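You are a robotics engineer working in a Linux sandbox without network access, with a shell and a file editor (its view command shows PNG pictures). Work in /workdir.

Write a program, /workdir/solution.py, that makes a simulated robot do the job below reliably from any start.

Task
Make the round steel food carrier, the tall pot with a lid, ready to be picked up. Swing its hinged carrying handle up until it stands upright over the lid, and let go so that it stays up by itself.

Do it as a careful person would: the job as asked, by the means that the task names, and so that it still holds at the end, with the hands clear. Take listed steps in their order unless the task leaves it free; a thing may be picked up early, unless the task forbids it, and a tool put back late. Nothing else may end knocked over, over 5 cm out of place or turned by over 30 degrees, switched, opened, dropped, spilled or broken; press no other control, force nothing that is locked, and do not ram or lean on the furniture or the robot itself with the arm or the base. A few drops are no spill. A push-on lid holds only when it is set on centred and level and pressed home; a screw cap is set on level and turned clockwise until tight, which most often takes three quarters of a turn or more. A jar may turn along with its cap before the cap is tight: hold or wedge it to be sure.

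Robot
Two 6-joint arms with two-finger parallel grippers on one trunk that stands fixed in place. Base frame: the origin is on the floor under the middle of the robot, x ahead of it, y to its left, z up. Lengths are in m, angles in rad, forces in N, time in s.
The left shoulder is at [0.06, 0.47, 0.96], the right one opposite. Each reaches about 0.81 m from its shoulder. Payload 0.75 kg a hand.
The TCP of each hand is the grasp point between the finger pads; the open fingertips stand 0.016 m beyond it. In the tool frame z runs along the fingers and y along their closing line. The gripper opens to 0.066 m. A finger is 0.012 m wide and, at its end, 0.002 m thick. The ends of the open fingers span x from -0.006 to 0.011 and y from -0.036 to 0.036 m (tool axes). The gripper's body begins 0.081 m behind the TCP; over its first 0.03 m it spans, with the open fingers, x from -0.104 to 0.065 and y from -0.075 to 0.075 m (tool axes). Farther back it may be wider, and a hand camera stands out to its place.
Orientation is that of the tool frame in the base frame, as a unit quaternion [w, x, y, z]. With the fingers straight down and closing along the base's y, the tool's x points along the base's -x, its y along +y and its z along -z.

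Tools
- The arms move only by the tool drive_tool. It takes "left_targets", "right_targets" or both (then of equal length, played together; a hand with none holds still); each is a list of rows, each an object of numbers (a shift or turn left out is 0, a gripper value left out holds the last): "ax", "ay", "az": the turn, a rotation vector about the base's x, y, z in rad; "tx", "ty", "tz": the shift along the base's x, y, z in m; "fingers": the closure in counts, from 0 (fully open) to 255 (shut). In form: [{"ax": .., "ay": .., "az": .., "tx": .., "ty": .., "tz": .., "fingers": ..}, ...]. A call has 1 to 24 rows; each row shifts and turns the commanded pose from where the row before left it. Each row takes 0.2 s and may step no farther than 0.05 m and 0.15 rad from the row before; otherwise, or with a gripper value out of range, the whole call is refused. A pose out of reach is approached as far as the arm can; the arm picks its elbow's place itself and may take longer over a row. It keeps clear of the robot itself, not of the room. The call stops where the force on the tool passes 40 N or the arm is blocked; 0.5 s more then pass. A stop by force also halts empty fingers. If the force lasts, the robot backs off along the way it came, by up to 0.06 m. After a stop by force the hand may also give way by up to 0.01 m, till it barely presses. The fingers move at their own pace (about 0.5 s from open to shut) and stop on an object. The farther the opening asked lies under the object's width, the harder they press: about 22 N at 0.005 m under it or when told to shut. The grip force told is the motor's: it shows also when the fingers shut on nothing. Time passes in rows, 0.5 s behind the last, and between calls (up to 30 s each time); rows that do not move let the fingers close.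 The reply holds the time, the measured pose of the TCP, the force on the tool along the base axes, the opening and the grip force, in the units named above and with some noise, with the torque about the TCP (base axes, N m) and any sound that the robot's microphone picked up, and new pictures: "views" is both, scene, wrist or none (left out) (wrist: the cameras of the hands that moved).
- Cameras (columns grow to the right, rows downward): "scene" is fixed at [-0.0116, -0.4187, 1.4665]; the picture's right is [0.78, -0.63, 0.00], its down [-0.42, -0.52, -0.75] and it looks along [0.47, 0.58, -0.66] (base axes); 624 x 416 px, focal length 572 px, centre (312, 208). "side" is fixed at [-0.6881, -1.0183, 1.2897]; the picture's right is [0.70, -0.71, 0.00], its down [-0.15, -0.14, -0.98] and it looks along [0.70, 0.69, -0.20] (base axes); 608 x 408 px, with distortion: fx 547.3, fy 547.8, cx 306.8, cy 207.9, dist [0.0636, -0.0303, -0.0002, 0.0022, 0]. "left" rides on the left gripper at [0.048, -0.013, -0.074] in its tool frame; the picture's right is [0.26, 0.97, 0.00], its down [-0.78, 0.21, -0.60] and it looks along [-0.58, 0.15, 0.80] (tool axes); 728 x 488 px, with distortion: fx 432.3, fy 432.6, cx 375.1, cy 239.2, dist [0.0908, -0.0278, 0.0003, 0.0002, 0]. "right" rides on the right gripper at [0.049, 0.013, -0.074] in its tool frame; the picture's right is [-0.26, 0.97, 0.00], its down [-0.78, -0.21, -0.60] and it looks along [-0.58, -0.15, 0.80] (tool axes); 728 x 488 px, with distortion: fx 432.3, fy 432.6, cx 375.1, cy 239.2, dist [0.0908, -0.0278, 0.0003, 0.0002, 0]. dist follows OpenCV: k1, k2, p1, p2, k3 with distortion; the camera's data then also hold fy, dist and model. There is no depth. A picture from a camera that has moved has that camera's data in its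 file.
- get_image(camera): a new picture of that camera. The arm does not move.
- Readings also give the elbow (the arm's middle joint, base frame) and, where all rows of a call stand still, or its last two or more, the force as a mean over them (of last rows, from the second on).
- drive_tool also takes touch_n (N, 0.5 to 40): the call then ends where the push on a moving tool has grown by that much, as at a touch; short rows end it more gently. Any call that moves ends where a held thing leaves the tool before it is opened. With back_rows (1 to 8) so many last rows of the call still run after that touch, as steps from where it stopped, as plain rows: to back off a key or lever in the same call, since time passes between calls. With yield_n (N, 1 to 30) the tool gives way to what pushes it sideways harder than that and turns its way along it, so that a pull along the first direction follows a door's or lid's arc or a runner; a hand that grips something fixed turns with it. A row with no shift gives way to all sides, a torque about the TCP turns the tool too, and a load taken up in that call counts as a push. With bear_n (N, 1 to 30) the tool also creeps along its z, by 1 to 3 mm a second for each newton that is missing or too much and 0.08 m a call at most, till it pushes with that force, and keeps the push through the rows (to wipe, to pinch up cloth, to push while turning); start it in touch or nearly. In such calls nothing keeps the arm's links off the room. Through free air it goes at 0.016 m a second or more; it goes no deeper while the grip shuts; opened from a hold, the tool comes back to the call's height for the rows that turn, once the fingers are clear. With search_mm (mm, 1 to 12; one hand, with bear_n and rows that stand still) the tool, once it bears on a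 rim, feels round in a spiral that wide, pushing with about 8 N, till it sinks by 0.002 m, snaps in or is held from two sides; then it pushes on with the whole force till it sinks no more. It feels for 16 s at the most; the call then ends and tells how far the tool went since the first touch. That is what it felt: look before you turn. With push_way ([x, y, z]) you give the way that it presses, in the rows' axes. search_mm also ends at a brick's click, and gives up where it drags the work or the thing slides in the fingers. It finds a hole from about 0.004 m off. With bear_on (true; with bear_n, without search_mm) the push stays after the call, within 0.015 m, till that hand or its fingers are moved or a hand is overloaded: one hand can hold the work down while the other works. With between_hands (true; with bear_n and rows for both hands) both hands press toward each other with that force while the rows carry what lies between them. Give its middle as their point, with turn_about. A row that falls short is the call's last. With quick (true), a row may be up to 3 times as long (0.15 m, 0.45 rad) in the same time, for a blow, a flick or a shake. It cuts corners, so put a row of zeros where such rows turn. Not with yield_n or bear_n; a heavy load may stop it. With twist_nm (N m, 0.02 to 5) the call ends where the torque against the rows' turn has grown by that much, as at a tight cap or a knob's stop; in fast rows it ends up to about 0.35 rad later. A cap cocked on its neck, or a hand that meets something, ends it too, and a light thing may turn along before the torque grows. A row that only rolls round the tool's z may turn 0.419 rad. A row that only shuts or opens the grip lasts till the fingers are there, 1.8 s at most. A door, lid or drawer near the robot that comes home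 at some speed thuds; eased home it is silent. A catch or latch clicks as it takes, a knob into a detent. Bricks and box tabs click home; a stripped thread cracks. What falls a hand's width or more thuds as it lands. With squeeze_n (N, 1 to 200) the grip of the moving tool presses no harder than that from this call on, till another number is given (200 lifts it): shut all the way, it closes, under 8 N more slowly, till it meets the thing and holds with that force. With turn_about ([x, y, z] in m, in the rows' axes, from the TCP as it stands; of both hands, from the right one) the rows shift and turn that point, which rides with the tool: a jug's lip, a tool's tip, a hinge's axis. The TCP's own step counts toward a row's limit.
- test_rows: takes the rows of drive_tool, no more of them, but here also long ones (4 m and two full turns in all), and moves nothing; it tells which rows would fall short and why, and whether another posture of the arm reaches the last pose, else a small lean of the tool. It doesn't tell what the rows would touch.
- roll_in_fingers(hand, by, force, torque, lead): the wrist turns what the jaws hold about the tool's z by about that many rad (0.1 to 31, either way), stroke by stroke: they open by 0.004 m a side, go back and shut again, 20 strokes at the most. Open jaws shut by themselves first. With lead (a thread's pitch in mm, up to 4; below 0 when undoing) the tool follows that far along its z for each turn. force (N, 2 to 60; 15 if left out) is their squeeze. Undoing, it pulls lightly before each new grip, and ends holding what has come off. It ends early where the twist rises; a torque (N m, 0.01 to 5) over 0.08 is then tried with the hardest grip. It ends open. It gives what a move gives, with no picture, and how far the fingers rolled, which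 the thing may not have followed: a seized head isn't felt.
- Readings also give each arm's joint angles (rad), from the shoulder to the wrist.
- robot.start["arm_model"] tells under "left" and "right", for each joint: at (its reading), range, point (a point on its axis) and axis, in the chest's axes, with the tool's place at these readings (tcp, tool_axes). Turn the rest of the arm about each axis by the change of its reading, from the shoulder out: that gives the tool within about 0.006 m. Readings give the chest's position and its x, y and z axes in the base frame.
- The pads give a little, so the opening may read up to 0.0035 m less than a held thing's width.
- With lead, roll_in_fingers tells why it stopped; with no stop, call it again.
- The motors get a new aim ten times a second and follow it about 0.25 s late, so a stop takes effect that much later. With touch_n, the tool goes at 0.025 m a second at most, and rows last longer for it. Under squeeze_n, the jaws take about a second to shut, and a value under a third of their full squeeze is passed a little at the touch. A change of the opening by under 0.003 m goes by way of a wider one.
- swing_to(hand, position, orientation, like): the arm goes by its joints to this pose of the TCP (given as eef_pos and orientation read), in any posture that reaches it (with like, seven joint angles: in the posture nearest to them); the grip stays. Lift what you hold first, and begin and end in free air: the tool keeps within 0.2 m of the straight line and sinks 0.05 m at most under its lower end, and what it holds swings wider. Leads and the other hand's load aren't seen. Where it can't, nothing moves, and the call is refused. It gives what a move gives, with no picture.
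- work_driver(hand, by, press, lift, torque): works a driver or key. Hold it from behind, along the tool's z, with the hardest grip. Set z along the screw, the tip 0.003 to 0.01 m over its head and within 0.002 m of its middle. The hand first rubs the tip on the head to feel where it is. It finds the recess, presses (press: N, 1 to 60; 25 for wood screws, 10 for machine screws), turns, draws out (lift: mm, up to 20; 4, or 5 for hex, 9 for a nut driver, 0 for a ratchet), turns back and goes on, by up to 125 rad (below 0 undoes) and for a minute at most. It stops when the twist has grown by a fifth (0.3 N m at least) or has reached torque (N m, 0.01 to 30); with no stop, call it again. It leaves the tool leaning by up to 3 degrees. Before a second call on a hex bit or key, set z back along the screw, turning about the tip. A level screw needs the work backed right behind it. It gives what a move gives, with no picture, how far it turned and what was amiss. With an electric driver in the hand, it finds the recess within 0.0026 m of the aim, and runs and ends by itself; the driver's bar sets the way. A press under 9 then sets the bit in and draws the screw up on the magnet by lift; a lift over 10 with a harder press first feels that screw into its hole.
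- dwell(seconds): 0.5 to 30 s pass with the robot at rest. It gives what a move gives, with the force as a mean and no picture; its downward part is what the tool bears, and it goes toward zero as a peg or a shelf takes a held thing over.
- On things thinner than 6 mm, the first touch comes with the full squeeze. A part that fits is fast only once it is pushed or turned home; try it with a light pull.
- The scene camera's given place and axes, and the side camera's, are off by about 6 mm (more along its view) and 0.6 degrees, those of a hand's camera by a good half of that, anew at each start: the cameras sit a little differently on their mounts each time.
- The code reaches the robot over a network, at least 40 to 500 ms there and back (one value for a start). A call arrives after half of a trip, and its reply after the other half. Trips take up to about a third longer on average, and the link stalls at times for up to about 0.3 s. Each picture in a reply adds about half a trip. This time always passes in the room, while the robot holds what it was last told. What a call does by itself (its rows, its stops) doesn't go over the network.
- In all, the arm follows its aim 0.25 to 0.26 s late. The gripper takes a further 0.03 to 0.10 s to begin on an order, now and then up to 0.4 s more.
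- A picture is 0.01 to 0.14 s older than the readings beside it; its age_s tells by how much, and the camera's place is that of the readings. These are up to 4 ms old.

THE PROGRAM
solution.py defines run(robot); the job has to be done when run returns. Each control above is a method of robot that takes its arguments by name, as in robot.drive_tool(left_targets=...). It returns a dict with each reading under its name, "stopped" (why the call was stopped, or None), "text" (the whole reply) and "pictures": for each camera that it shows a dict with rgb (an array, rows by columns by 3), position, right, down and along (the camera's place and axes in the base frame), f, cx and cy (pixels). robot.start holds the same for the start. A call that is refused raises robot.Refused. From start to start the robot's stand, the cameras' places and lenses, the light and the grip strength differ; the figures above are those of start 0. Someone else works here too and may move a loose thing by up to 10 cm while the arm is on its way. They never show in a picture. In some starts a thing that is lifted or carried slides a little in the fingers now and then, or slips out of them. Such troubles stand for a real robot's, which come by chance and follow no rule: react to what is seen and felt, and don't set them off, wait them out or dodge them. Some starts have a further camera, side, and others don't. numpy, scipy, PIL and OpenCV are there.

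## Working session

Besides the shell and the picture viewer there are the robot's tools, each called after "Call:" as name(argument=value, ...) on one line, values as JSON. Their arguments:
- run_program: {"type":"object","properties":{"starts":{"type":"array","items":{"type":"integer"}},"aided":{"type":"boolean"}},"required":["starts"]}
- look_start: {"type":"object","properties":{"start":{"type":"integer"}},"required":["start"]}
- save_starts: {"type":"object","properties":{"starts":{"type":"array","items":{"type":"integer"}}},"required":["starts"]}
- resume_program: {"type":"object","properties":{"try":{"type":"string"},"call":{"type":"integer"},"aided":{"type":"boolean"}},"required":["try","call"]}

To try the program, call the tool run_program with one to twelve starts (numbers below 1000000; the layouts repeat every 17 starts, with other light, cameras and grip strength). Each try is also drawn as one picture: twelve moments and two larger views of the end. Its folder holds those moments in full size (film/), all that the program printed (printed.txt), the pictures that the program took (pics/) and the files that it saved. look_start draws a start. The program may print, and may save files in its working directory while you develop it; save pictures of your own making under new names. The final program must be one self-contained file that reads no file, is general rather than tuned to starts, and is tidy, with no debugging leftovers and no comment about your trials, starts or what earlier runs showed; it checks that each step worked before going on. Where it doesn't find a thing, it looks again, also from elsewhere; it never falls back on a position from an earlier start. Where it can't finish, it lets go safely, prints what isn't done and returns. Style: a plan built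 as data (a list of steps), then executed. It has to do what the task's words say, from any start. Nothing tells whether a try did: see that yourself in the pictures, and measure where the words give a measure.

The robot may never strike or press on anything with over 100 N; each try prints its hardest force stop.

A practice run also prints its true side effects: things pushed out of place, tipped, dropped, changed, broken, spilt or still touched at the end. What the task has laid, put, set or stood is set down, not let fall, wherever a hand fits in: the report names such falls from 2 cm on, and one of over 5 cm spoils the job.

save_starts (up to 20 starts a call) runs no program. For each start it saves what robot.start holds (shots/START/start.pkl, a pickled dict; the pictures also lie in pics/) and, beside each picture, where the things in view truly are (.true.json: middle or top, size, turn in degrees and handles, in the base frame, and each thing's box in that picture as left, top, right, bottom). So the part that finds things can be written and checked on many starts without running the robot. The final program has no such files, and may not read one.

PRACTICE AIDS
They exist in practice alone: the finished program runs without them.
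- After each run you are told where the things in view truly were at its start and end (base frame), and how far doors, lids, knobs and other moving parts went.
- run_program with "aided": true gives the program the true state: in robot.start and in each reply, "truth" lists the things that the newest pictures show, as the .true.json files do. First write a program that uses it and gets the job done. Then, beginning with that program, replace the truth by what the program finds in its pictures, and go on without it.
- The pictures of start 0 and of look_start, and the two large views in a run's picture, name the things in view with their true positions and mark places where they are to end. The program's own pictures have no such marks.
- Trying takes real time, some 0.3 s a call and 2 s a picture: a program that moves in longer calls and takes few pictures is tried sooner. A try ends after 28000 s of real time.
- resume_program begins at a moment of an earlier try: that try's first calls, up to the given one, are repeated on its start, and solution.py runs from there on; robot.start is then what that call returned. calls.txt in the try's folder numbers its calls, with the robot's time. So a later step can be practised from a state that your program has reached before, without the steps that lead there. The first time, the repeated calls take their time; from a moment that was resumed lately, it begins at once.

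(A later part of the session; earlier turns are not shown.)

View /workdir/view/m.jpg

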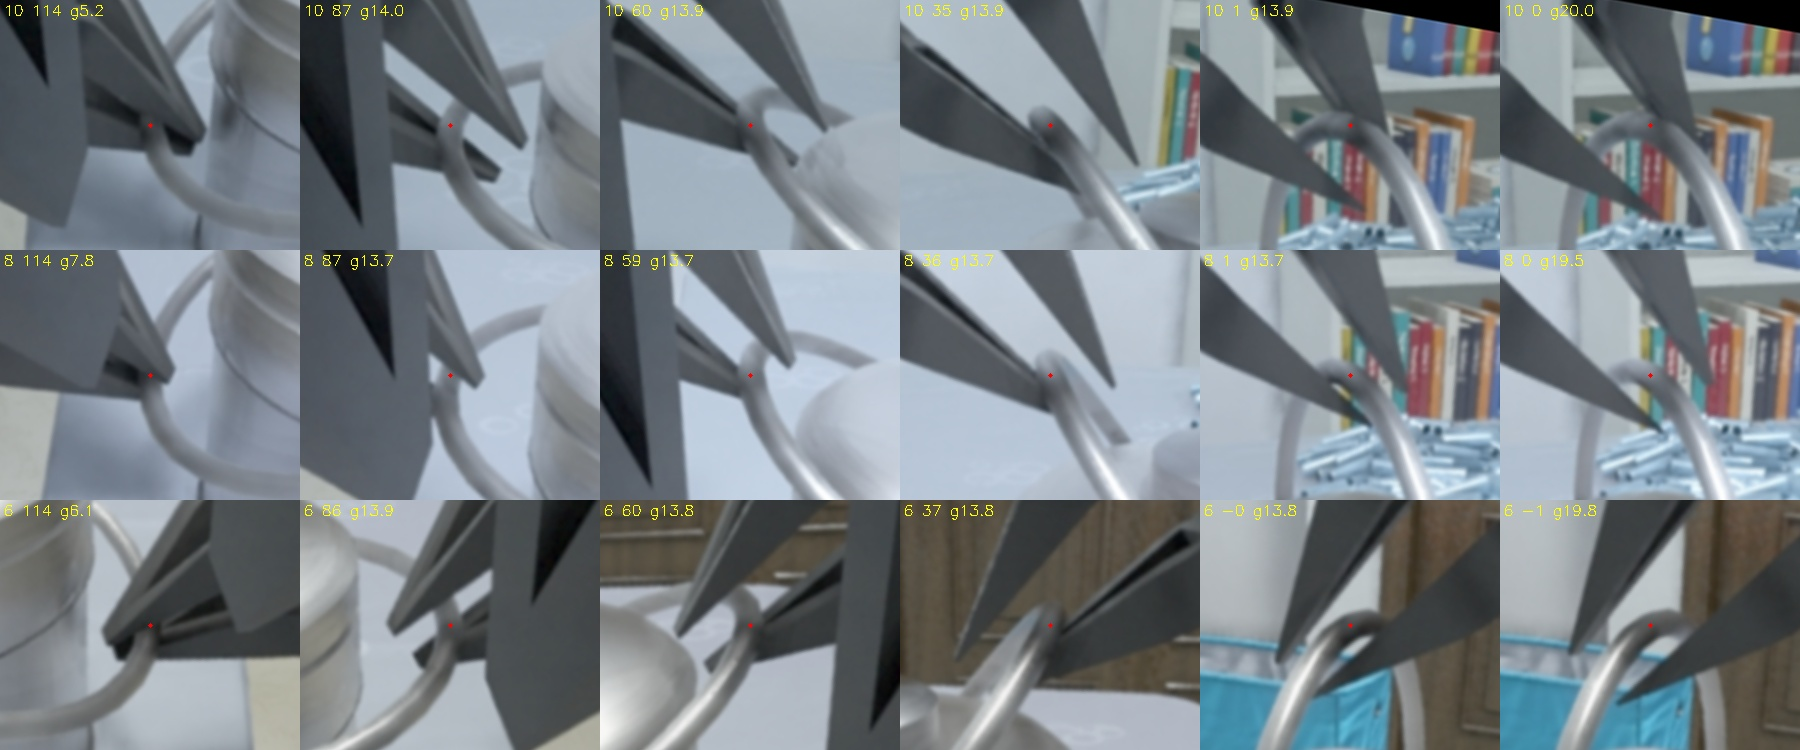

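```bash
cd /workdir/dev; cat build.sh; ./build.sh final; cat /workdir/solution.py
```

```text
#!/bin/bash
cd /workdir/dev/src
if [ "$1" = final ]; then cat a_vision.py b_job.py > ../../solution.py; else cat a_vision.py b_job.py $EXTRA z_debug.py > ../../solution.py; fi
python -m py_compile ../../solution.py && rm -rf ../../__pycache__
"""Swing the carrying handle of the steel food carrier upright and leave it standing.

One hand watches the carrier from the side. The other closes its fingers loosely
round the handle, leads it up along its arc, sets it upright by what the watching
hand sees, lets go and draws back. Lengths are in m and angles in rad.
"""
from collections import namedtuple
from dataclasses import dataclass, field

import cv2
import numpy as np
from scipy.spatial.transform import Rotation

DEG = np.pi / 180
ACROSS, UP = np.array([0.0, 1.0, 0.0]), np.array([0.0, 0.0, 1.0])

# The carrier's shape. Its frame sits midway between the hinges, with y along them and z up.
WALL_R, BAND_R, LID_R, DOME_R, KNOB_R = 0.0742, 0.076, 0.0757, 0.056, 0.0283
BOTTOM_Z, FOOT_Z, SEAM_Z, RIM_Z = -0.119, -0.107, -0.0152, 0.0322
DOME_Z, NECK_Z, KNOB_Z = 0.038, 0.0423, 0.0575
HANDLE_SPAN, HANDLE_RISE, HANDLE_ARCH, WIRE_R = 0.087, 0.1053, 0.0905, 0.004

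# How an outline shows in a picture, and the share of it that must be found there.
ANY_STEP, DARK_STEP, DARK_LINE = range(3)
BODY_FOUND, HANDLE_FOUND = 0.5, 0.25


class Setback(Exception):
    """A step did not give what it should."""


def unit(v):
    return v / np.maximum(np.linalg.norm(v, axis=-1, keepdims=True), 1e-12)


def turn(vector):
    return Rotation.from_rotvec(vector).as_matrix()


def turn_between(axes, goal):
    return Rotation.from_matrix(goal @ axes.T).as_rotvec()


# ---------------------------------------------------------------- seeing

class Picture:
    """An undistorted picture, with the grippers masked out."""

    def __init__(self, shot, grippers):
        self.eye = np.array(shot["position"], float)
        self.axes = Rotation.from_matrix(np.c_[shot["right"], shot["down"], shot["along"]]).as_matrix()
        self.focal = np.array([shot["f"], shot.get("fy", shot["f"])])
        self.centre = np.array([shot["cx"], shot["cy"]]) - 0.5
        rgb = np.ascontiguousarray(shot["rgb"])
        height, width = rgb.shape[:2]
        lens = np.vstack([np.c_[np.diag(self.focal), self.centre], UP])
        bend = np.array(shot.get("dist", np.zeros(5)), float)
        u, v = cv2.initUndistortRectifyMap(lens, bend, None, lens, (width, height), cv2.CV_32FC1)
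        rgb = cv2.remap(rgb, u, v, cv2.INTER_LINEAR, borderMode=cv2.BORDER_REPLICATE).astype(np.float32)
        gray = cv2.GaussianBlur(rgb.mean(2), (0, 0), 1.5)
        level = max(float(np.percentile(gray, 70)), 1.0)
        self.tones = cv2.GaussianBlur(np.log(rgb + 0.15 * level), (0, 0), 0.8)

        rays = np.dstack(np.meshgrid(np.arange(width), np.arange(height)))[2::4, 2::4]
        rays = unit(np.dstack([(rays - self.centre) / self.focal, np.ones(rays.shape[:2])])) @ self.axes.T
        balls = grippers[:, :3] - self.eye
        near = (rays @ balls.T > np.sqrt(np.maximum((balls ** 2).sum(1) - grippers[:, 3] ** 2, 0))).any(2)
        near = cv2.resize(near.astype(np.uint8), (width, height), interpolation=cv2.INTER_NEAREST)
        dark = cv2.morphologyEx((gray < 0.33 * level) * near, cv2.MORPH_OPEN,
                                cv2.getStructuringElement(cv2.MORPH_ELLIPSE, (15, 15)))
        free = (dark == 0) & (u > 1) & (v > 1) & (u < width - 2) & (v < height - 2)
        self.free = cv2.erode(free.astype(np.uint8), np.ones((9, 9), np.uint8), borderValue=0) > 0

    def project(self, points):
        local = (points - self.eye) @ self.axes
        return local[..., :2] / np.maximum(local[..., 2:], 1e-3) * self.focal + self.centre

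    def project_curve(self, points, tangents):
        """Pixels of a curve's points, and the curve's normals there."""
        pixels = self.project(points)
        along = unit(self.project(points + 1e-4 * tangents) - pixels)
        return pixels, np.stack([-along[..., 1], along[..., 0]], -1)

    def shows(self, pixels):
        index = np.clip(np.round(pixels), 0, np.array(self.free.shape[::-1]) - 1).astype(int)
        return self.free[index[..., 1], index[..., 0]]

    def grain(self, blur, spread):
        """A function that tells how well edges run across given normals at given pixels."""
        gray = cv2.GaussianBlur(self.tones.mean(2), (0, 0), blur)
        gx, gy = (cv2.Sobel(gray, cv2.CV_32F, *order) / 8 for order in ((1, 0), (0, 1)))
        weight = self.free / (gx ** 2 + gy ** 2 + 0.008 ** 2 / blur)
        ways = np.dstack([(gx ** 2 - gy ** 2) * weight, 2 * gx * gy * weight])
        ways = cv2.GaussianBlur(ways.astype(np.float32), (0, 0), spread)

        def agreement(pixels, normals):
            way = cv2.remap(ways, pixels.astype(np.float32), None, cv2.INTER_LINEAR)
            nx, ny = normals[..., 0], normals[..., 1]
            return way[..., 0] * (nx ** 2 - ny ** 2) + 2 * way[..., 1] * nx * ny
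        return agreement

    def edges(self, pixels, normals, kinds, reach):
        """Offsets and strengths of the edges within reach pixels along each normal."""
        steps = np.arange(-reach - 4, reach + 5)
        sideways = normals[:, None, None, ::-1] * [1, -1] * np.arange(-4, 5, 2)[:, None]
        grid = pixels[:, None, None] + steps[:, None, None] * normals[:, None, None] + sideways
        tones = cv2.remap(self.tones, grid.reshape(len(pixels), -1, 2).astype(np.float32), None,
                          cv2.INTER_LINEAR, borderMode=cv2.BORDER_REPLICATE).reshape(*grid.shape[:3], 3)
        slopes = (tones[:, 4:-2] - tones[:, 2:-4]) / 2
        slope, clutter = slopes.mean(2), np.sqrt(slopes.var(2).mean(2))
        gray = tones.mean((2, 3))
        before, after = gray[:, :-6] - gray[:, 3:-3], gray[:, 6:] - gray[:, 3:-3]
        dip = np.minimum(before, after)
        response = np.choose(kinds[:, None], [np.sqrt((slope ** 2).mean(2)), np.maximum(-slope.mean(2), 0),
                                              (dip / 2 + 0.1 * (before + after)) * (dip > 0)])
        low, mid, high = response[:, :-2], response[:, 1:-1], response[:, 2:]
        peak = (mid > low) & (mid >= high)
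        offsets = steps[4:-4] + peak * 0.5 * (low - high) / np.minimum(low - 2 * mid + high, -1e-9)
        return offsets, peak * mid ** 2 / (mid ** 2 + 0.015 ** 2 + (1.5 * clutter[:, 1:-1]) ** 2)


@dataclass
class Carrier:
    """Where the carrier stands. The handle's angle is 0 upright and grows toward the robot."""
    pivot: np.ndarray
    axes: np.ndarray = field(default_factory=lambda: np.eye(3))
    angle: float = None
    body_score: float = 0.0
    handle_score: float = 0.0

    @property
    def yaw(self):
        return np.arctan2(-self.axes[0, 1], self.axes[1, 1])

    def place(self, points):
        return self.pivot + points @ self.axes.T

    def handle_top(self, angle):
        return self.place(handle_curve(angle, np.zeros(1))[0][0])

    def levelled(self, about):
        """The carrier stands level: take its seen tilt out as an error of the hand's reading."""
        axes = turn(self.yaw * UP)
        return Carrier(about + axes @ self.axes.T @ (self.pivot - about), axes, self.angle)


def handle_curve(angle, along):
    """Points and tangents of the wire's centre line; along is 0 at its top."""
    out = np.array([-np.sin(angle), 0.0, np.cos(angle)])
    along = along[:, None]
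    bend = np.clip(along, -np.pi / 2, np.pi / 2)
    height = HANDLE_RISE - HANDLE_ARCH * (1 - np.cos(bend) + abs(along - bend))
    return (HANDLE_SPAN * np.sin(bend) * ACROSS + height * out,
            unit(HANDLE_SPAN * np.cos(bend) * ACROSS - HANDLE_ARCH * np.sin(bend) * out))


def outline(eye, angle, density=1.0):
    """The outlines visible from eye, in the carrier's frame: points, tangents, kinds, on the wire or not."""
    bearing, distance = np.arctan2(eye[1], eye[0]), np.hypot(eye[0], eye[1])
    parts = []

    def ring(radius, z, bearings):
        c, s = np.cos(bearings), np.sin(bearings)
        return np.c_[radius * c, radius * s, z + 0 * c], np.c_[-s, c, 0 * c]

    def limb(radius):
        return np.arccos(min(radius / distance, 1))

    for radius, z, kind, count in ((WALL_R, FOOT_Z, DARK_STEP, 50), (BAND_R, SEAM_Z, DARK_LINE, 50),
                                   (KNOB_R, NECK_Z, ANY_STEP, 14)):
        front = np.linspace(-1, 1, int(count * density)) * (limb(radius) - 0.08)
        parts.append((*ring(radius, z, bearing + front), kind))
    for radius, z, count in ((LID_R, RIM_Z, 100), (KNOB_R, KNOB_Z, 36)):
        around = np.linspace(0, 2 * np.pi, int(count * density), endpoint=False)
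        parts.append((*ring(radius, z, bearing + around), ANY_STEP))
    for radius, low, high, count in ((WALL_R, FOOT_Z + 0.003, SEAM_Z - 0.006, 14),
                                     (BAND_R, SEAM_Z + 0.004, RIM_Z - 0.018, 5),
                                     (KNOB_R, NECK_Z + 0.003, KNOB_Z - 0.002, 2)):
        z = np.linspace(low, high, max(1, int(count * density)))
        for side in (1, -1):
            points = ring(radius, z, np.full(len(z), bearing + side * limb(radius)))[0]
            parts.append((points, np.tile(UP, (len(z), 1)), ANY_STEP))
    on_body = sum(len(part[0]) for part in parts)
    if angle is not None:
        middle, tangents = handle_curve(angle, np.linspace(-1.7, 1.7, 70))
        flank = WIRE_R * unit(np.cross(tangents, middle - eye))
        parts += [(middle + flank, tangents, ANY_STEP), (middle - flank, tangents, ANY_STEP)]
    points, tangents = (np.vstack([part[i] for part in parts]) for i in (0, 1))
    kinds = np.concatenate([np.full(len(part[0]), part[2]) for part in parts])
    wire = np.arange(len(points)) >= on_body

    rays = unit(eye - points)
    path = points[:, None] + np.linspace(0.002, 0.2, 45)[:, None] * rays[:, None]
    solid = np.interp(path[..., 2], [BOTTOM_Z, RIM_Z, DOME_Z, NECK_Z, KNOB_Z, KNOB_Z + 0.0015],
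                      [WALL_R, WALL_R, DOME_R, KNOB_R, KNOB_R, 0]) - 0.001
    visible = (np.hypot(path[..., 0], path[..., 1]) >= solid).all(1)
    if angle is not None:
        to_wire = middle - points[:, None]
        ahead = (to_wire * rays[:, None]).sum(2)
        covers = (ahead > 0.03 * wire[:, None]) & ((to_wire ** 2).sum(2) - ahead ** 2 < (1.5 * WIRE_R) ** 2)
        visible &= ~covers.any(1)
    return points, tangents, kinds, wire, visible


def fit(picture, guess, reaches, doubt):
    """Draw the guess onto the picture's edges. doubt is that of its place, tilt, yaw and handle angle."""
    upright = np.outer(guess.axes[:, 2], guess.axes[:, 2])
    trust = np.diag(1 / np.repeat(doubt, [3, 3, 0, 1]) ** 2)
    trust[3:6, 3:6] += upright * (1 / doubt[2] ** 2 - 1 / doubt[1] ** 2)
    pivot, axes, swung = guess.pivot, guess.axes, 0.0
    for reach in reaches:
        angle = None if guess.angle is None else guess.angle + swung
        points, tangents, kinds, wire, used = outline((picture.eye - pivot) @ axes, angle)
        points = pivot + points @ axes.T
        pixels, normals = picture.project_curve(points, tangents @ axes.T)
        used &= picture.shows(pixels)
        used[wire] = np.tile(used[wire].reshape(2, -1).all(0), 2)
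        if used.sum() < 20:
            return Carrier(guess.pivot, guess.axes, guess.angle)
        points, pixels, normals, kinds, wire = (a[used] for a in (points, pixels, normals, kinds, wire))

        offsets, strengths = picture.edges(pixels, normals, kinds, reach)
        if wire.any():
            other_flank = np.roll(strengths[wire], wire.sum() // 2, 0)
            strengths[wire] *= 0.2 + 0.8 * cv2.dilate(other_flank, np.ones((1, 3), np.uint8))

        local, scaled = (points - picture.eye) @ picture.axes, normals * picture.focal
        shift = np.c_[scaled, -(scaled * local[:, :2]).sum(1) / local[:, 2]] / local[:, 2:] @ picture.axes.T
        spin = np.cross(points - pivot, shift)
        slope = np.c_[shift, spin - np.outer(~wire * (spin @ axes[:, 2]), axes[:, 2]), -(spin @ axes[:, 1]) * wire]
        pull = trust @ np.r_[guess.pivot - pivot, turn_between(axes, guess.axes), -swung]
        change = np.zeros(7)
        for blur in np.geomspace(reach / 2, max(reach / 6, 0.9), 8):
            weights = strengths * np.exp(-0.5 * ((offsets - (slope @ change)[:, None]) / blur) ** 2)
            weights /= (weights.sum(1, keepdims=True) + 0.15) * (3 * blur) ** 2
            change = np.linalg.solve(slope.T * weights.sum(1) @ slope + trust,
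                                     slope.T @ (weights * offsets).sum(1) + pull)
        pivot, axes, swung = pivot + change[:3], turn(change[3:6]) @ axes, swung + change[6]
    hits = (strengths * np.exp(-0.5 * ((offsets - (slope @ change)[:, None]) / 1.2) ** 2)).max(1)
    return Carrier(pivot, axes, None if guess.angle is None else guess.angle + swung,
                   hits[~wire].sum() / max((~wire).sum(), 60), hits[wire].sum() / max(wire.sum(), 40))


def grid(room, steps):
    spans = [step * np.arange(-round(half / step), round(half / step) + 1) for half, step in zip(room, steps)]
    return np.stack(np.meshgrid(*spans), -1).reshape(-1, len(room))


def batches(places):
    return np.array_split(places, len(places) // 200 + 1)


def peaks(places, scores, apart):
    """The six best places that lie this far apart."""
    scores = np.array(scores)
    for _ in range(6):
        best = places[scores.argmax()]
        scores[np.linalg.norm(places - best, axis=1) < apart] = -np.inf
        yield best


def best_of(fits):
    return max(fits, key=lambda carrier: carrier.body_score + carrier.handle_score)


def find_body(picture, near, room):
    """The best match of the carrier's body whose pivot lies within room of near's."""
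    away = picture.eye - near.pivot
    blur = max(1.0, 0.003 * picture.focal[0] / np.linalg.norm(away))
    agreement = picture.grain(max(0.45 * blur, 0.5), 1.2 * blur)
    places = near.pivot + grid(room, (0.007, 0.007, 0.015))
    points, tangents, _, _, visible = outline(np.array([np.hypot(*away[:2]), 0, away[2]]), None, 0.3)
    scores = []
    for batch in batches(places):
        facing = unit((picture.eye - batch) * [1, 1, 0])
        frames = np.stack([facing, np.cross(UP, facing), np.tile(UP, (len(batch), 1))], 1)
        curve = picture.project_curve(batch[:, None] + points[visible] @ frames, tangents[visible] @ frames)
        scores.extend(agreement(*curve).mean(1))
    return best_of(fit(picture, Carrier(place, turn(near.yaw * UP)), (20, 14, 10, 6, 4), (0.03, 0.07, 0.15, 0.3))
                   for place in peaks(places, scores, 0.02))


def find_handle(picture, body, yaw_room):
    """The best match of the handle on this body."""
    agreement = picture.grain(0.6, 1.0)
    yaws, angles = grid([yaw_room], [DEG])[:, 0], grid([120 * DEG], [DEG / 2])[:, 0]
    points, tangents = map(np.array, zip(*[handle_curve(a, np.linspace(-1.7, 1.7, 44)) for a in angles]))
    scores = []
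    for yaw in yaws:
        axes = body.axes @ turn(yaw * UP)
        middle = body.pivot + points @ axes.T
< truncated lines 297-370 >
...f.command, self.heading = self.pose, np.zeros(6)
            raise Setback(f"the {self.name} arm was stopped: {reply['stopped']}")

    def drive(self, rows, **options):
        self.take(self.robot.drive_tool(**{f"{self.name}_targets": rows}, **options))

    def rows_to(self, goal, pace):
        change = twist(self.command, goal)
        count = int(min(max(np.linalg.norm(change[:3]) / pace, np.linalg.norm(change[3:]) / (3 * pace)), 18)) + 1
        self.command = goal
        return [dict(zip(("tx", "ty", "tz", "ax", "ay", "az"), (change / count).tolist()))] * count

    def glide(self, goal):
        """Go straight through free air."""
        self.drive(self.rows_to(goal, 0.03))
        self.heading = np.zeros(6)

    def swing(self, goal, like):
        """Go through free air by the joints, into the posture nearest to like."""
        orientation = np.roll(Rotation.from_matrix(goal[1]).as_quat(), 1)
        reply = self.robot.swing_to(hand=self.name, position=goal[0].tolist(),
                                    orientation=orientation.tolist(), like=like)
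        self.command, self.heading = goal, np.zeros(6)
        self.take(reply)

    def steer(self, goal, pace=0.006):
        """Go exactly: take up each joint's play first, and keep its aim that much ahead on the way."""
        jacobian = self.jacobian()
        undo = np.linalg.solve(jacobian.T @ jacobian + 1e-5 * np.eye(6), jacobian.T)
        move, lead = undo @ twist(self.pose, goal), undo @ twist(self.pose, self.command)
        heading = np.where(abs(move) > 0.003, np.sign(move), self.heading)
        usual = SAG + PLAY * heading
        lead = np.where(heading == self.heading, np.clip(lead, usual - PLAY - 0.005, usual + PLAY + 0.005),
                        SAG + 0.9 * PLAY * heading)
        self.heading = heading
        rows = self.rows_to(twisted(self.pose, jacobian @ lead), 0.04)
        rows += self.rows_to(twisted(goal, jacobian @ lead), pace)
        self.drive(rows + [{"tx": 0.0}] * 2)
        if np.linalg.norm(goal[0] - self.pose[0]) > 0.03:
            raise Setback(f"the {self.name} hand fell short of its aim")

    def grip(self, gap):
        self.drive([{"fingers": round(255 * (1 - gap / FULL_GAP))}], squeeze_n=8)

    def jacobian(self):
        """How the tool shifts and turns with each joint."""
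        origin, axes = self.chest
        columns = []
        for point, axis, at, joint in zip(self.model["point"], self.model["axis"], self.model["at"], self.joints):
            if np.any(axis):
                point, axis = origin + axes @ point, unit(axes @ axis)
                columns.append(np.r_[np.cross(axis, self.pose[0] - point), axis])
                step = turn(axis * (joint - at))
                axes, origin = step @ axes, point + step @ (origin - point)
        return np.array(columns).T

    def viewpoint(self, target, bearing, dip, distance):
        """The pose from which the camera looks at target, turned inward by bearing and down by dip."""
        frame = turn(self.inward * bearing * UP) @ turn(dip * ACROSS)
        side = unit(ACROSS - self.camera_way * self.camera_way[1])
        axes = frame @ np.array([self.camera_way, side, np.cross(self.camera_way, side)])
        return target - distance * frame[:, 0] - axes @ self.camera_place, axes

    def fingers(self):
        """Balls (centre and radius) that cover the two fingers."""
        return [np.r_[self.pose[0] + self.pose[1] @ [0, side * (self.gap / 2 + back / 4), 0.012 - back],
                      0.013 + 0.3 * back] for back in np.linspace(0, 0.07, 8) for side in (1, -1)]


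# ---------------------------------------------------------------- the job

SEARCH_SPOTS = [(0.5, 0.0, 0.85), (0.5, 0.2, 0.85), (0.5, -0.2, 0.85), (0.65, 0.0, 0.85), (0.35, 0.0, 0.85)]
SEARCH_STANCE = (50 * DEG, 45 * DEG, 0.40)
WATCH_STANCES = [(70 * DEG, 30 * DEG, 0.32), (62 * DEG, 42 * DEG, 0.32), (76 * DEG, 36 * DEG, 0.36)]
FACING_STANCES = [(0.29, -0.025), (0.34, -0.04), (0.25, 0.0)]
WORK_POSTURE = [1.2, 0.3, 0.0, 2.0, 1.9, -0.7, 0.4]
ENTRY_GAP, LOOSE_GAP, RELEASE_GAP = 0.024, 0.014, 0.04
AIMED_WITHIN, UPRIGHT_WITHIN = 1 * DEG, 4 * DEG
ATTEMPTS = 6


class Job:
    def __init__(self, robot):
        self.robot = robot
        self.arms = [Arm(robot, "left"), Arm(robot, "right")]
        self.worker = self.watcher = None
        self.seen = None        # the carrier as the watching hand last saw it
        self.close = None       # the carrier as the working hand last saw it
        self.arc = None         # the carrier that the working hand's path is planned on
        self.led = None         # the handle angle that the working hand stands at, while it is near the handle
        self.hung = None        # the angle that the handle hung at
        self.parking = None     # the working hand's pose in free air, while it is away from there
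        self.stretch = 0.0      # 0 to 1: how near the carrier is to the end of the working arm's reach
        self.extra_depth = 0.0
        self.stance = 0

    def look(self, arm):
        shot = self.robot.get_image(camera=arm.name)["pictures"][arm.name]
        return Picture(shot, np.vstack([each.fingers() for each in self.arms]))

    def watch(self, settled=True):
        """The handle's angle as the watching hand sees it, from another stance if need be."""
        for _ in WATCH_STANCES:
            seen = recognise(self.look(self.watcher), self.seen, (0.12, 0.12, 0.03), 10 * DEG)
            if seen:
                moved = np.linalg.norm(seen.pivot - self.seen.pivot)
                self.seen = seen
                if moved > (0.012 if settled else 0.045):
                    raise Setback("the carrier has moved")
                return seen.angle
            self.stance, settled = (self.stance + 1) % len(WATCH_STANCES), False
            self.watcher.glide(self.watcher.viewpoint(self.seen.pivot, *WATCH_STANCES[self.stance]))
        raise Setback("the carrier is out of sight")

    def hand_axes(self, angle):
        """The fingers point ahead and down, the steeper the higher the handle, and close across the wire."""
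        inward = self.worker.inward
        pitch = np.interp(angle / DEG, [0, 115], [50 - 8 * self.stretch, 30]) * DEG
        lean = np.clip(15 + 8 * self.stretch - inward * self.arc.yaw / DEG, -15, 30) * DEG
        frame = self.arc.axes @ turn(pitch * ACROSS) @ turn(inward * lean * UP)
        return np.c_[inward * frame[:, 1], inward * frame[:, 2], frame[:, 0]]

    def hand_pose(self, angle, depth=None, gap=2 * WIRE_R):
        """The pose with the handle's top on the lower finger, depth behind the fingertips."""
        if depth is None:
            depth = self.extra_depth + np.interp(angle / DEG, [35, 60, 85, 110], [0.025, 0.016, 0.015, 0.012])
        axes = self.hand_axes(angle)
        offset = [0, self.worker.inward * (gap / 2 - WIRE_R), depth - TIP_REACH]
        return self.arc.handle_top(angle) + axes @ offset, axes

    def lead(self, goal, gap):
        """Move the hand along the handle's arc to this angle."""
        for angle in np.linspace(self.led, goal, int(abs(goal - self.led) / (9 * DEG)) + 2)[1:]:
            self.worker.steer(self.hand_pose(angle, gap=gap))
            self.led = angle

    def follow(self):
        """Check that the handle has come along, and shift the arc so that it matches the hand."""
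        angle = self.watch()
        if abs(angle - self.led) > 20 * DEG:
            raise Setback("the handle has not followed the fingers")
        position, axes = self.hand_pose(angle, gap=LOOSE_GAP)
        self.arc.pivot = self.arc.pivot + axes[:, 1] * (axes[:, 1] @ (self.worker.pose[0] - position))
        self.led = angle

    def pinches_wire(self):
        self.worker.grip(0.0)
        return self.worker.gap > 0.003

    # The plan's steps. Each raises Setback where it has not worked.

    def find_carrier(self):
        for spot in map(np.array, SEARCH_SPOTS):
            placed = []
            for arm in self.arms:
                try:
                    arm.swing(arm.viewpoint(spot, *SEARCH_STANCE), arm.rest_joints)
                    placed.append(arm)
                except self.robot.Refused:
                    continue
            for arm in placed:
                self.seen = recognise(self.look(arm), Carrier(spot), (0.2, 0.2, 0.075), 50 * DEG)
                if self.seen:
                    self.worker, self.watcher = self.arms if self.seen.pivot[1] > 0 else self.arms[::-1]
                    return
        raise Setback("the carrier was not found")

    def post_watcher(self):
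        self.watcher.glide(self.watcher.viewpoint(self.seen.pivot, *WATCH_STANCES[self.stance]))
        if self.watch(settled=False) < -UPRIGHT_WITHIN:
            raise Setback("the handle lies on the far side, out of reach")

    def face_handle(self):
        self.arc = self.seen.levelled(self.seen.pivot)
        self.stretch = np.interp(np.linalg.norm((self.arc.pivot - self.worker.shoulder)[:2]), [0.67, 0.72], [0, 1])
        above = self.arc.place(np.array([-0.17, -0.06 * self.worker.inward, 0.19])), self.hand_axes(0)
        self.worker.swing(above, WORK_POSTURE)
        self.parking = above
        axes = self.hand_axes(self.seen.angle)
        for distance, aside in FACING_STANCES:
            camera = self.arc.place(-0.025 * UP) - distance * axes @ self.worker.camera_way + aside * axes[:, 0]
            self.worker.glide((camera - axes @ self.worker.camera_place, axes))
            self.watch()
            self.close = recognise(self.look(self.worker), self.arc, (0.06, 0.06, 0.045), 12 * DEG)
            if self.close and abs(self.close.angle - self.seen.angle) < 6 * DEG:
                self.arc = self.close.levelled(self.worker.pose[0])
                return
        raise Setback("the working hand does not see the handle")

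    def draw_near(self, distance, aside):
        self.led = self.close.angle
        for farther in (0.0, 0.015):
            position, axes = self.hand_pose(self.led, -distance - farther)
            self.worker.steer((position + (aside + farther) * axes[:, 0], axes), pace=0.012)
            self.watch()
            close = refine(self.look(self.worker), self.close)
            if close:
                self.close, self.arc, self.led = close, close.levelled(self.worker.pose[0]), close.angle
                return
        raise Setback("the handle is not where it was")

    def pinch_handle(self):
        self.hung = self.led
        self.worker.grip(ENTRY_GAP)
        for depth in (-0.012, 0.002, None):
            self.worker.steer(self.hand_pose(self.led, depth))
        if not self.pinches_wire():
            raise Setback("the fingers missed the handle")
        self.watch()

    def lift_pinched(self, goal):
        self.lead(min(goal, self.led), 2 * WIRE_R)
        if self.worker.gap < 0.003:
            raise Setback("the handle slipped out")

    def loosen_grip(self):
        self.worker.grip(LOOSE_GAP)
        self.follow()

    def lift_loose(self, goal):
        self.lead(min(goal, self.led), LOOSE_GAP)
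        self.follow()

    def set_upright(self):
        for _ in range(10):
            if abs(self.led) <= AIMED_WITHIN:
                return
            self.lead(0.2 * self.led, LOOSE_GAP)
            self.follow()
        if abs(self.led) > UPRIGHT_WITHIN / 2:
            raise Setback("the handle would not come upright")

    def let_go(self):
        self.worker.grip(LOOSE_GAP + 0.006)
        if abs(self.watch()) > UPRIGHT_WITHIN:
            raise Setback("the handle does not stand by itself")
        self.withdraw()

    def confirm(self):
        before = self.watch()
        self.robot.dwell(seconds=2)
        after = self.watch()
        if abs(after) > UPRIGHT_WITHIN or abs(after - before) > DEG:
            raise Setback("the handle has not stayed upright")

    def withdraw(self):
        """Open the fingers and draw them straight back off the wire."""
        self.worker.grip(RELEASE_GAP if self.led < 45 * DEG else ENTRY_GAP)
        self.led = None
        position, axes = self.worker.pose
        position = position - self.worker.inward * (LOOSE_GAP / 2 - WIRE_R) * axes[:, 1]
        for back, pace in ((0.012, 0.006), (0.028, 0.006), (0.05, 0.006), (0.13, 0.02)):
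            self.worker.steer((position - back * axes[:, 2], axes), pace)

    def stands_free(self):
        return self.led is None and abs(self.seen.angle) <= UPRIGHT_WITHIN

    def lay_back(self):
        """Lead the handle back down; where the fingers have lost it, reach deeper next time."""
        hung, self.hung = self.hung, None
        if hung is None or self.led is None:
            return
        if not self.pinches_wire():
            self.extra_depth = min(self.extra_depth + 0.003, 0.009)
        elif self.led < hung - 8 * DEG:
            self.worker.grip(LOOSE_GAP)
            self.lead(hung - 8 * DEG, LOOSE_GAP)

    def get_clear(self):
        if self.led is not None:
            self.withdraw()

    def park(self):
        parking, self.parking = self.parking, None
        if parking:
            self.worker.glide(parking)
            self.worker.grip(FULL_GAP)


Step = namedtuple("Step", "what action arguments", defaults=[()])

SURVEY = [
    Step("find the carrier", Job.find_carrier),
    Step("post the watching hand", Job.post_watcher),
]
RAISING = [
    Step("face the handle", Job.face_handle),
    Step("draw near the handle", Job.draw_near, (0.06, 0.04)),
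    Step("line up with the handle", Job.draw_near, (0.03, 0.0)),
    Step("pinch the handle", Job.pinch_handle),
    Step("lift the handle off the carrier's side", Job.lift_pinched, (85 * DEG,)),
    Step("loosen the grip", Job.loosen_grip),
    Step("swing the handle to 60 degrees", Job.lift_loose, (60 * DEG,)),
    Step("swing the handle to 35 degrees", Job.lift_loose, (35 * DEG,)),
    Step("swing the handle to 15 degrees", Job.lift_loose, (15 * DEG,)),
    Step("set the handle upright", Job.set_upright),
    Step("let go", Job.let_go),
]
PLAN = SURVEY + RAISING + [Step("confirm that the handle stays up", Job.confirm)]
BACK_OFF = [
    Step("lay the handle back", Job.lay_back),
    Step("draw the fingers back", Job.get_clear),
    Step("park the hand", Job.park),
]


def carry_out(step, job):
    """Do one step and tell whether it worked."""
    try:
        step.action(job, *step.arguments)
    except (Setback, job.robot.Refused) as trouble:
        print(f"Could not {step.what}: {trouble}.")
        return False
    return True


def run(robot):
    job = Job(robot)
    for _ in range(ATTEMPTS):
        if all(step in RAISING and job.stands_free() or carry_out(step, job) for step in PLAN):
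            print(f"The handle stands by itself, {abs(job.seen.angle) / DEG:.1f} degrees from upright.")
            return
        for step in BACK_OFF:
            carry_out(step, job)
    print("Not done: the carrier's handle is not standing upright.")
```

```bash
sed -n 290,375p /workdir/solution.py; ls /workdir /workdir/dev; cat /workdir/dev/src/z_debug.py
```

```text
        axes = body.axes @ turn(yaw * UP)
        middle = body.pivot + points @ axes.T
        pixels, normals = picture.project_curve(middle, tangents @ axes.T)
        flank = normals * WIRE_R * picture.focal[0] / ((middle - picture.eye) @ picture.axes[:, 2:])
        one, other = agreement(pixels + flank, normals), agreement(pixels - flank, normals)
        scores.extend((np.minimum(one, other) + 0.25 * (one + other)).mean(1))
    pairs = np.array([(yaw, angle) for yaw in yaws for angle in angles])
    return best_of(fit(picture, Carrier(body.pivot, body.axes @ turn(yaw * UP), angle), (5, 4, 3),
                       (0.002, 0.01, 0.03, 0.03)) for yaw, angle in peaks(pairs, scores, 2.5 * DEG))


def recognise(picture, near, room, yaw_room):
    """The carrier and its handle, within room and yaw_room of near; None if they don't show."""
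    body = find_body(picture, near, room)
    if body.body_score < BODY_FOUND:
        return None
    carrier = find_handle(picture, body, yaw_room)
    return carrier if carrier.handle_score >= HANDLE_FOUND else None


def refine(picture, known):
    """The carrier in a close-up, given its pose from a little farther off; None if it isn't there."""
    agreement = picture.grain(1.2, 4.0)
    places = known.pivot + grid((0.026, 0.026, 0.024), (0.002, 0.002, 0.004)) @ picture.axes.T
    points, tangents, _, _, visible = outline((picture.eye - known.pivot) @ known.axes, known.angle, 0.6)
    points, tangents = points[visible] @ known.axes.T, tangents[visible] @ known.axes.T
    scores = np.concatenate([agreement(*picture.project_curve(batch[:, None] + points, tangents)).mean(1)
                             for batch in batches(places)])
    carrier = best_of(fit(picture, Carrier(place, known.axes, known.angle), (12, 9, 6, 4),
                          (0.008, 0.012, 0.015, 0.01)) for place in peaks(places, scores, 0.005))
    return carrier if carrier.body_score >= 0.8 * BODY_FOUND and carrier.handle_score >= HANDLE_FOUND else None


# ---------------------------------------------------------------- moving

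FULL_GAP, TIP_REACH = 0.066, 0.016

# A joint comes to rest SAG behind its aim, and a further PLAY behind it in the way it last went.
SAG = np.array([0.0, -0.018, -0.0065, -0.003, 0.0, -0.001])
PLAY = np.array([0.004, 0.018, 0.011, 0.007, 0.005, 0.006])


def twist(pose, goal):
    return np.r_[goal[0] - pose[0], turn_between(pose[1], goal[1])]


def twisted(pose, change):
    return pose[0] + change[:3], turn(change[3:]) @ pose[1]


class Arm:
    """One arm. A pose is the TCP's position and the tool's axes."""

    def __init__(self, robot, name):
        self.robot, self.name = robot, name
        self.inward = 1 if name == "right" else -1
        self.read(robot.start)
        self.rest_joints = self.joints
        self.model = robot.start["arm_model"][name]
        self.chest = np.array(robot.start["chest position"]), np.array(robot.start["chest axes"]).T
        self.shoulder = self.chest[0] + self.chest[1] @ self.model["point"][0]
        self.command, self.heading = self.pose, np.zeros(6)
        camera = robot.start["pictures"][name]
        self.camera_place = (camera["position"] - self.pose[0]) @ self.pose[1]
        self.camera_way = unit(camera["along"] @ self.pose[1])

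    def read(self, reply):
        self.pose = (np.array(reply[f"{self.name}_eef_pos"]),
                     Rotation.from_quat(np.roll(reply[f"{self.name}_orientation"], -1)).as_matrix())
        self.joints = list(reply[f"{self.name}_joint angles"])
        self.gap = reply[f"{self.name}_finger_gap"]

    def take(self, reply):
        self.read(reply)
        if reply["stopped"]:
            self.command, self.heading = self.pose, np.zeros(6)
            raise Setback(f"the {self.name} arm was stopped: {reply['stopped']}")

    def drive(self, rows, **options):
        self.take(self.robot.drive_tool(**{f"{self.name}_targets": rows}, **options))

    def rows_to(self, goal, pace):
        change = twist(self.command, goal)
        count = int(min(max(np.linalg.norm(change[:3]) / pace, np.linalg.norm(change[3:]) / (3 * pace)), 18)) + 1
        self.command = goal
        return [dict(zip(("tx", "ty", "tz", "ax", "ay", "az"), (change / count).tolist()))] * count
/workdir:
dev
pics
runs
shots
solution.py
start0
view

/workdir/dev:
D.pkl
ba.py
build.sh
data.py
dv.py
explore1.py
explore2.py
fric.py
fric2.py
kin.py
lg.py
man.py
mont.py
reach.py
rect.py
scan.py
shifts.py
showlog.py
src
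t1.py
t2.py
t3.py
t4.py
t5.py
t6.py
t7.py
t8.py
vis.py
zoom.py


# ======== development logging only
import pickle as _pk, time as _tm
np.set_printoptions(precision=1,suppress=True,linewidth=200)
_run=run;_LOG=[];_S={'T':None,'step':''}
class _Proxy:
    def __init__(s,r): s._r=r;s.start=r.start;s.Refused=r.Refused
    def __getattr__(s,n):
        f=getattr(s._r,n)
        def g(**kw):
            r=f(**kw);t=r.get('truth');t=t.get('things',t) if isinstance(t,dict) else t
            for x in t or []:
                if x['name']=='food carrier handle': _S['T']=x
            _LOG.append(dict(step=_S['step'],call=n,kw=kw,reply=r,T=_S['T'] if t else None));return r
        return g
def _tr():
    T=_S['T'];return '' if T is None else f"| true {T['now']:.1f} {np.array(T['pivot'])*1000}"
def _c(c): return 'None' if c is None else f"p {c.pivot*1000} r {np.degrees(Rotation.from_matrix(c.axes).as_rotvec())} th {c.angle/DEG:.1f} b {c.body_score:.2f} w {c.handle_score:.2f}"
def _wrap(name):
    f=globals()[name]
    def g(*a,**k):
        c=f(*a,**k);_p('   ',name[:3],_LOG[-1]['kw'].get('camera','?')[0],_c(c),_tr());_LOG[-1]['fit']=None if c is None else vars(c).copy();return c
    globals()[name]=g
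_wrap('recognise');_wrap('refine')
_steer=Arm.steer
def _st(s,goal,*a,**k):
    p0=s.pose;h=s.heading
    try: _steer(s,goal,*a,**k)
    finally:
        e=twist(goal,s.pose);_LOG[-1]['goal']=goal;_LOG[-1]['command']=s.command
        _p('    steer',f"{np.linalg.norm(goal[0]-p0[0])*1000:.0f}",'err(tool)',e[:3]@goal[1]*1000,f"{np.degrees(np.linalg.norm(e[3:])):.1f}",''.join('-0+'[int(x)+1] for x in s.heading),f"q5 {s.joints[5]:.2f} gap {s.gap*1000:.1f}")
Arm.steer=_st
_grip=Arm.grip
def _gr(s,g): _grip(s,g);_p('    grip',g,s.gap)
Arm.grip=_gr
_F=[]
def _p(*a): _F.append(' '.join(map(str,a)))
_carry=carry_out
def carry_out(step,job):
    _S['step']=step.what;_p('#',len(_LOG),step.what);ok=_carry(step,job)
    if not ok: _p('FAILED',step.what)
    return ok
def run(robot):
    try: _run(_Proxy(robot))
    finally: _pk.dump((robot.start,_LOG),open('log.pkl','wb'));open('debug.txt','w').write('\n'.join(_F)+'\n')
```

```bash
cd /workdir/dev; ./build.sh; python -c "print([ (s, s%17) for s in [114,116,117,118,1003,2021,30007,41234,55555,60606,777777,812345]])"
```

```text
[(114, 12), (116, 14), (117, 15), (118, 16), (1003, 0), (2021, 15), (30007, 2), (41234, 9), (55555, 16), (60606, 1), (777777, 10), (812345, 0)]
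```

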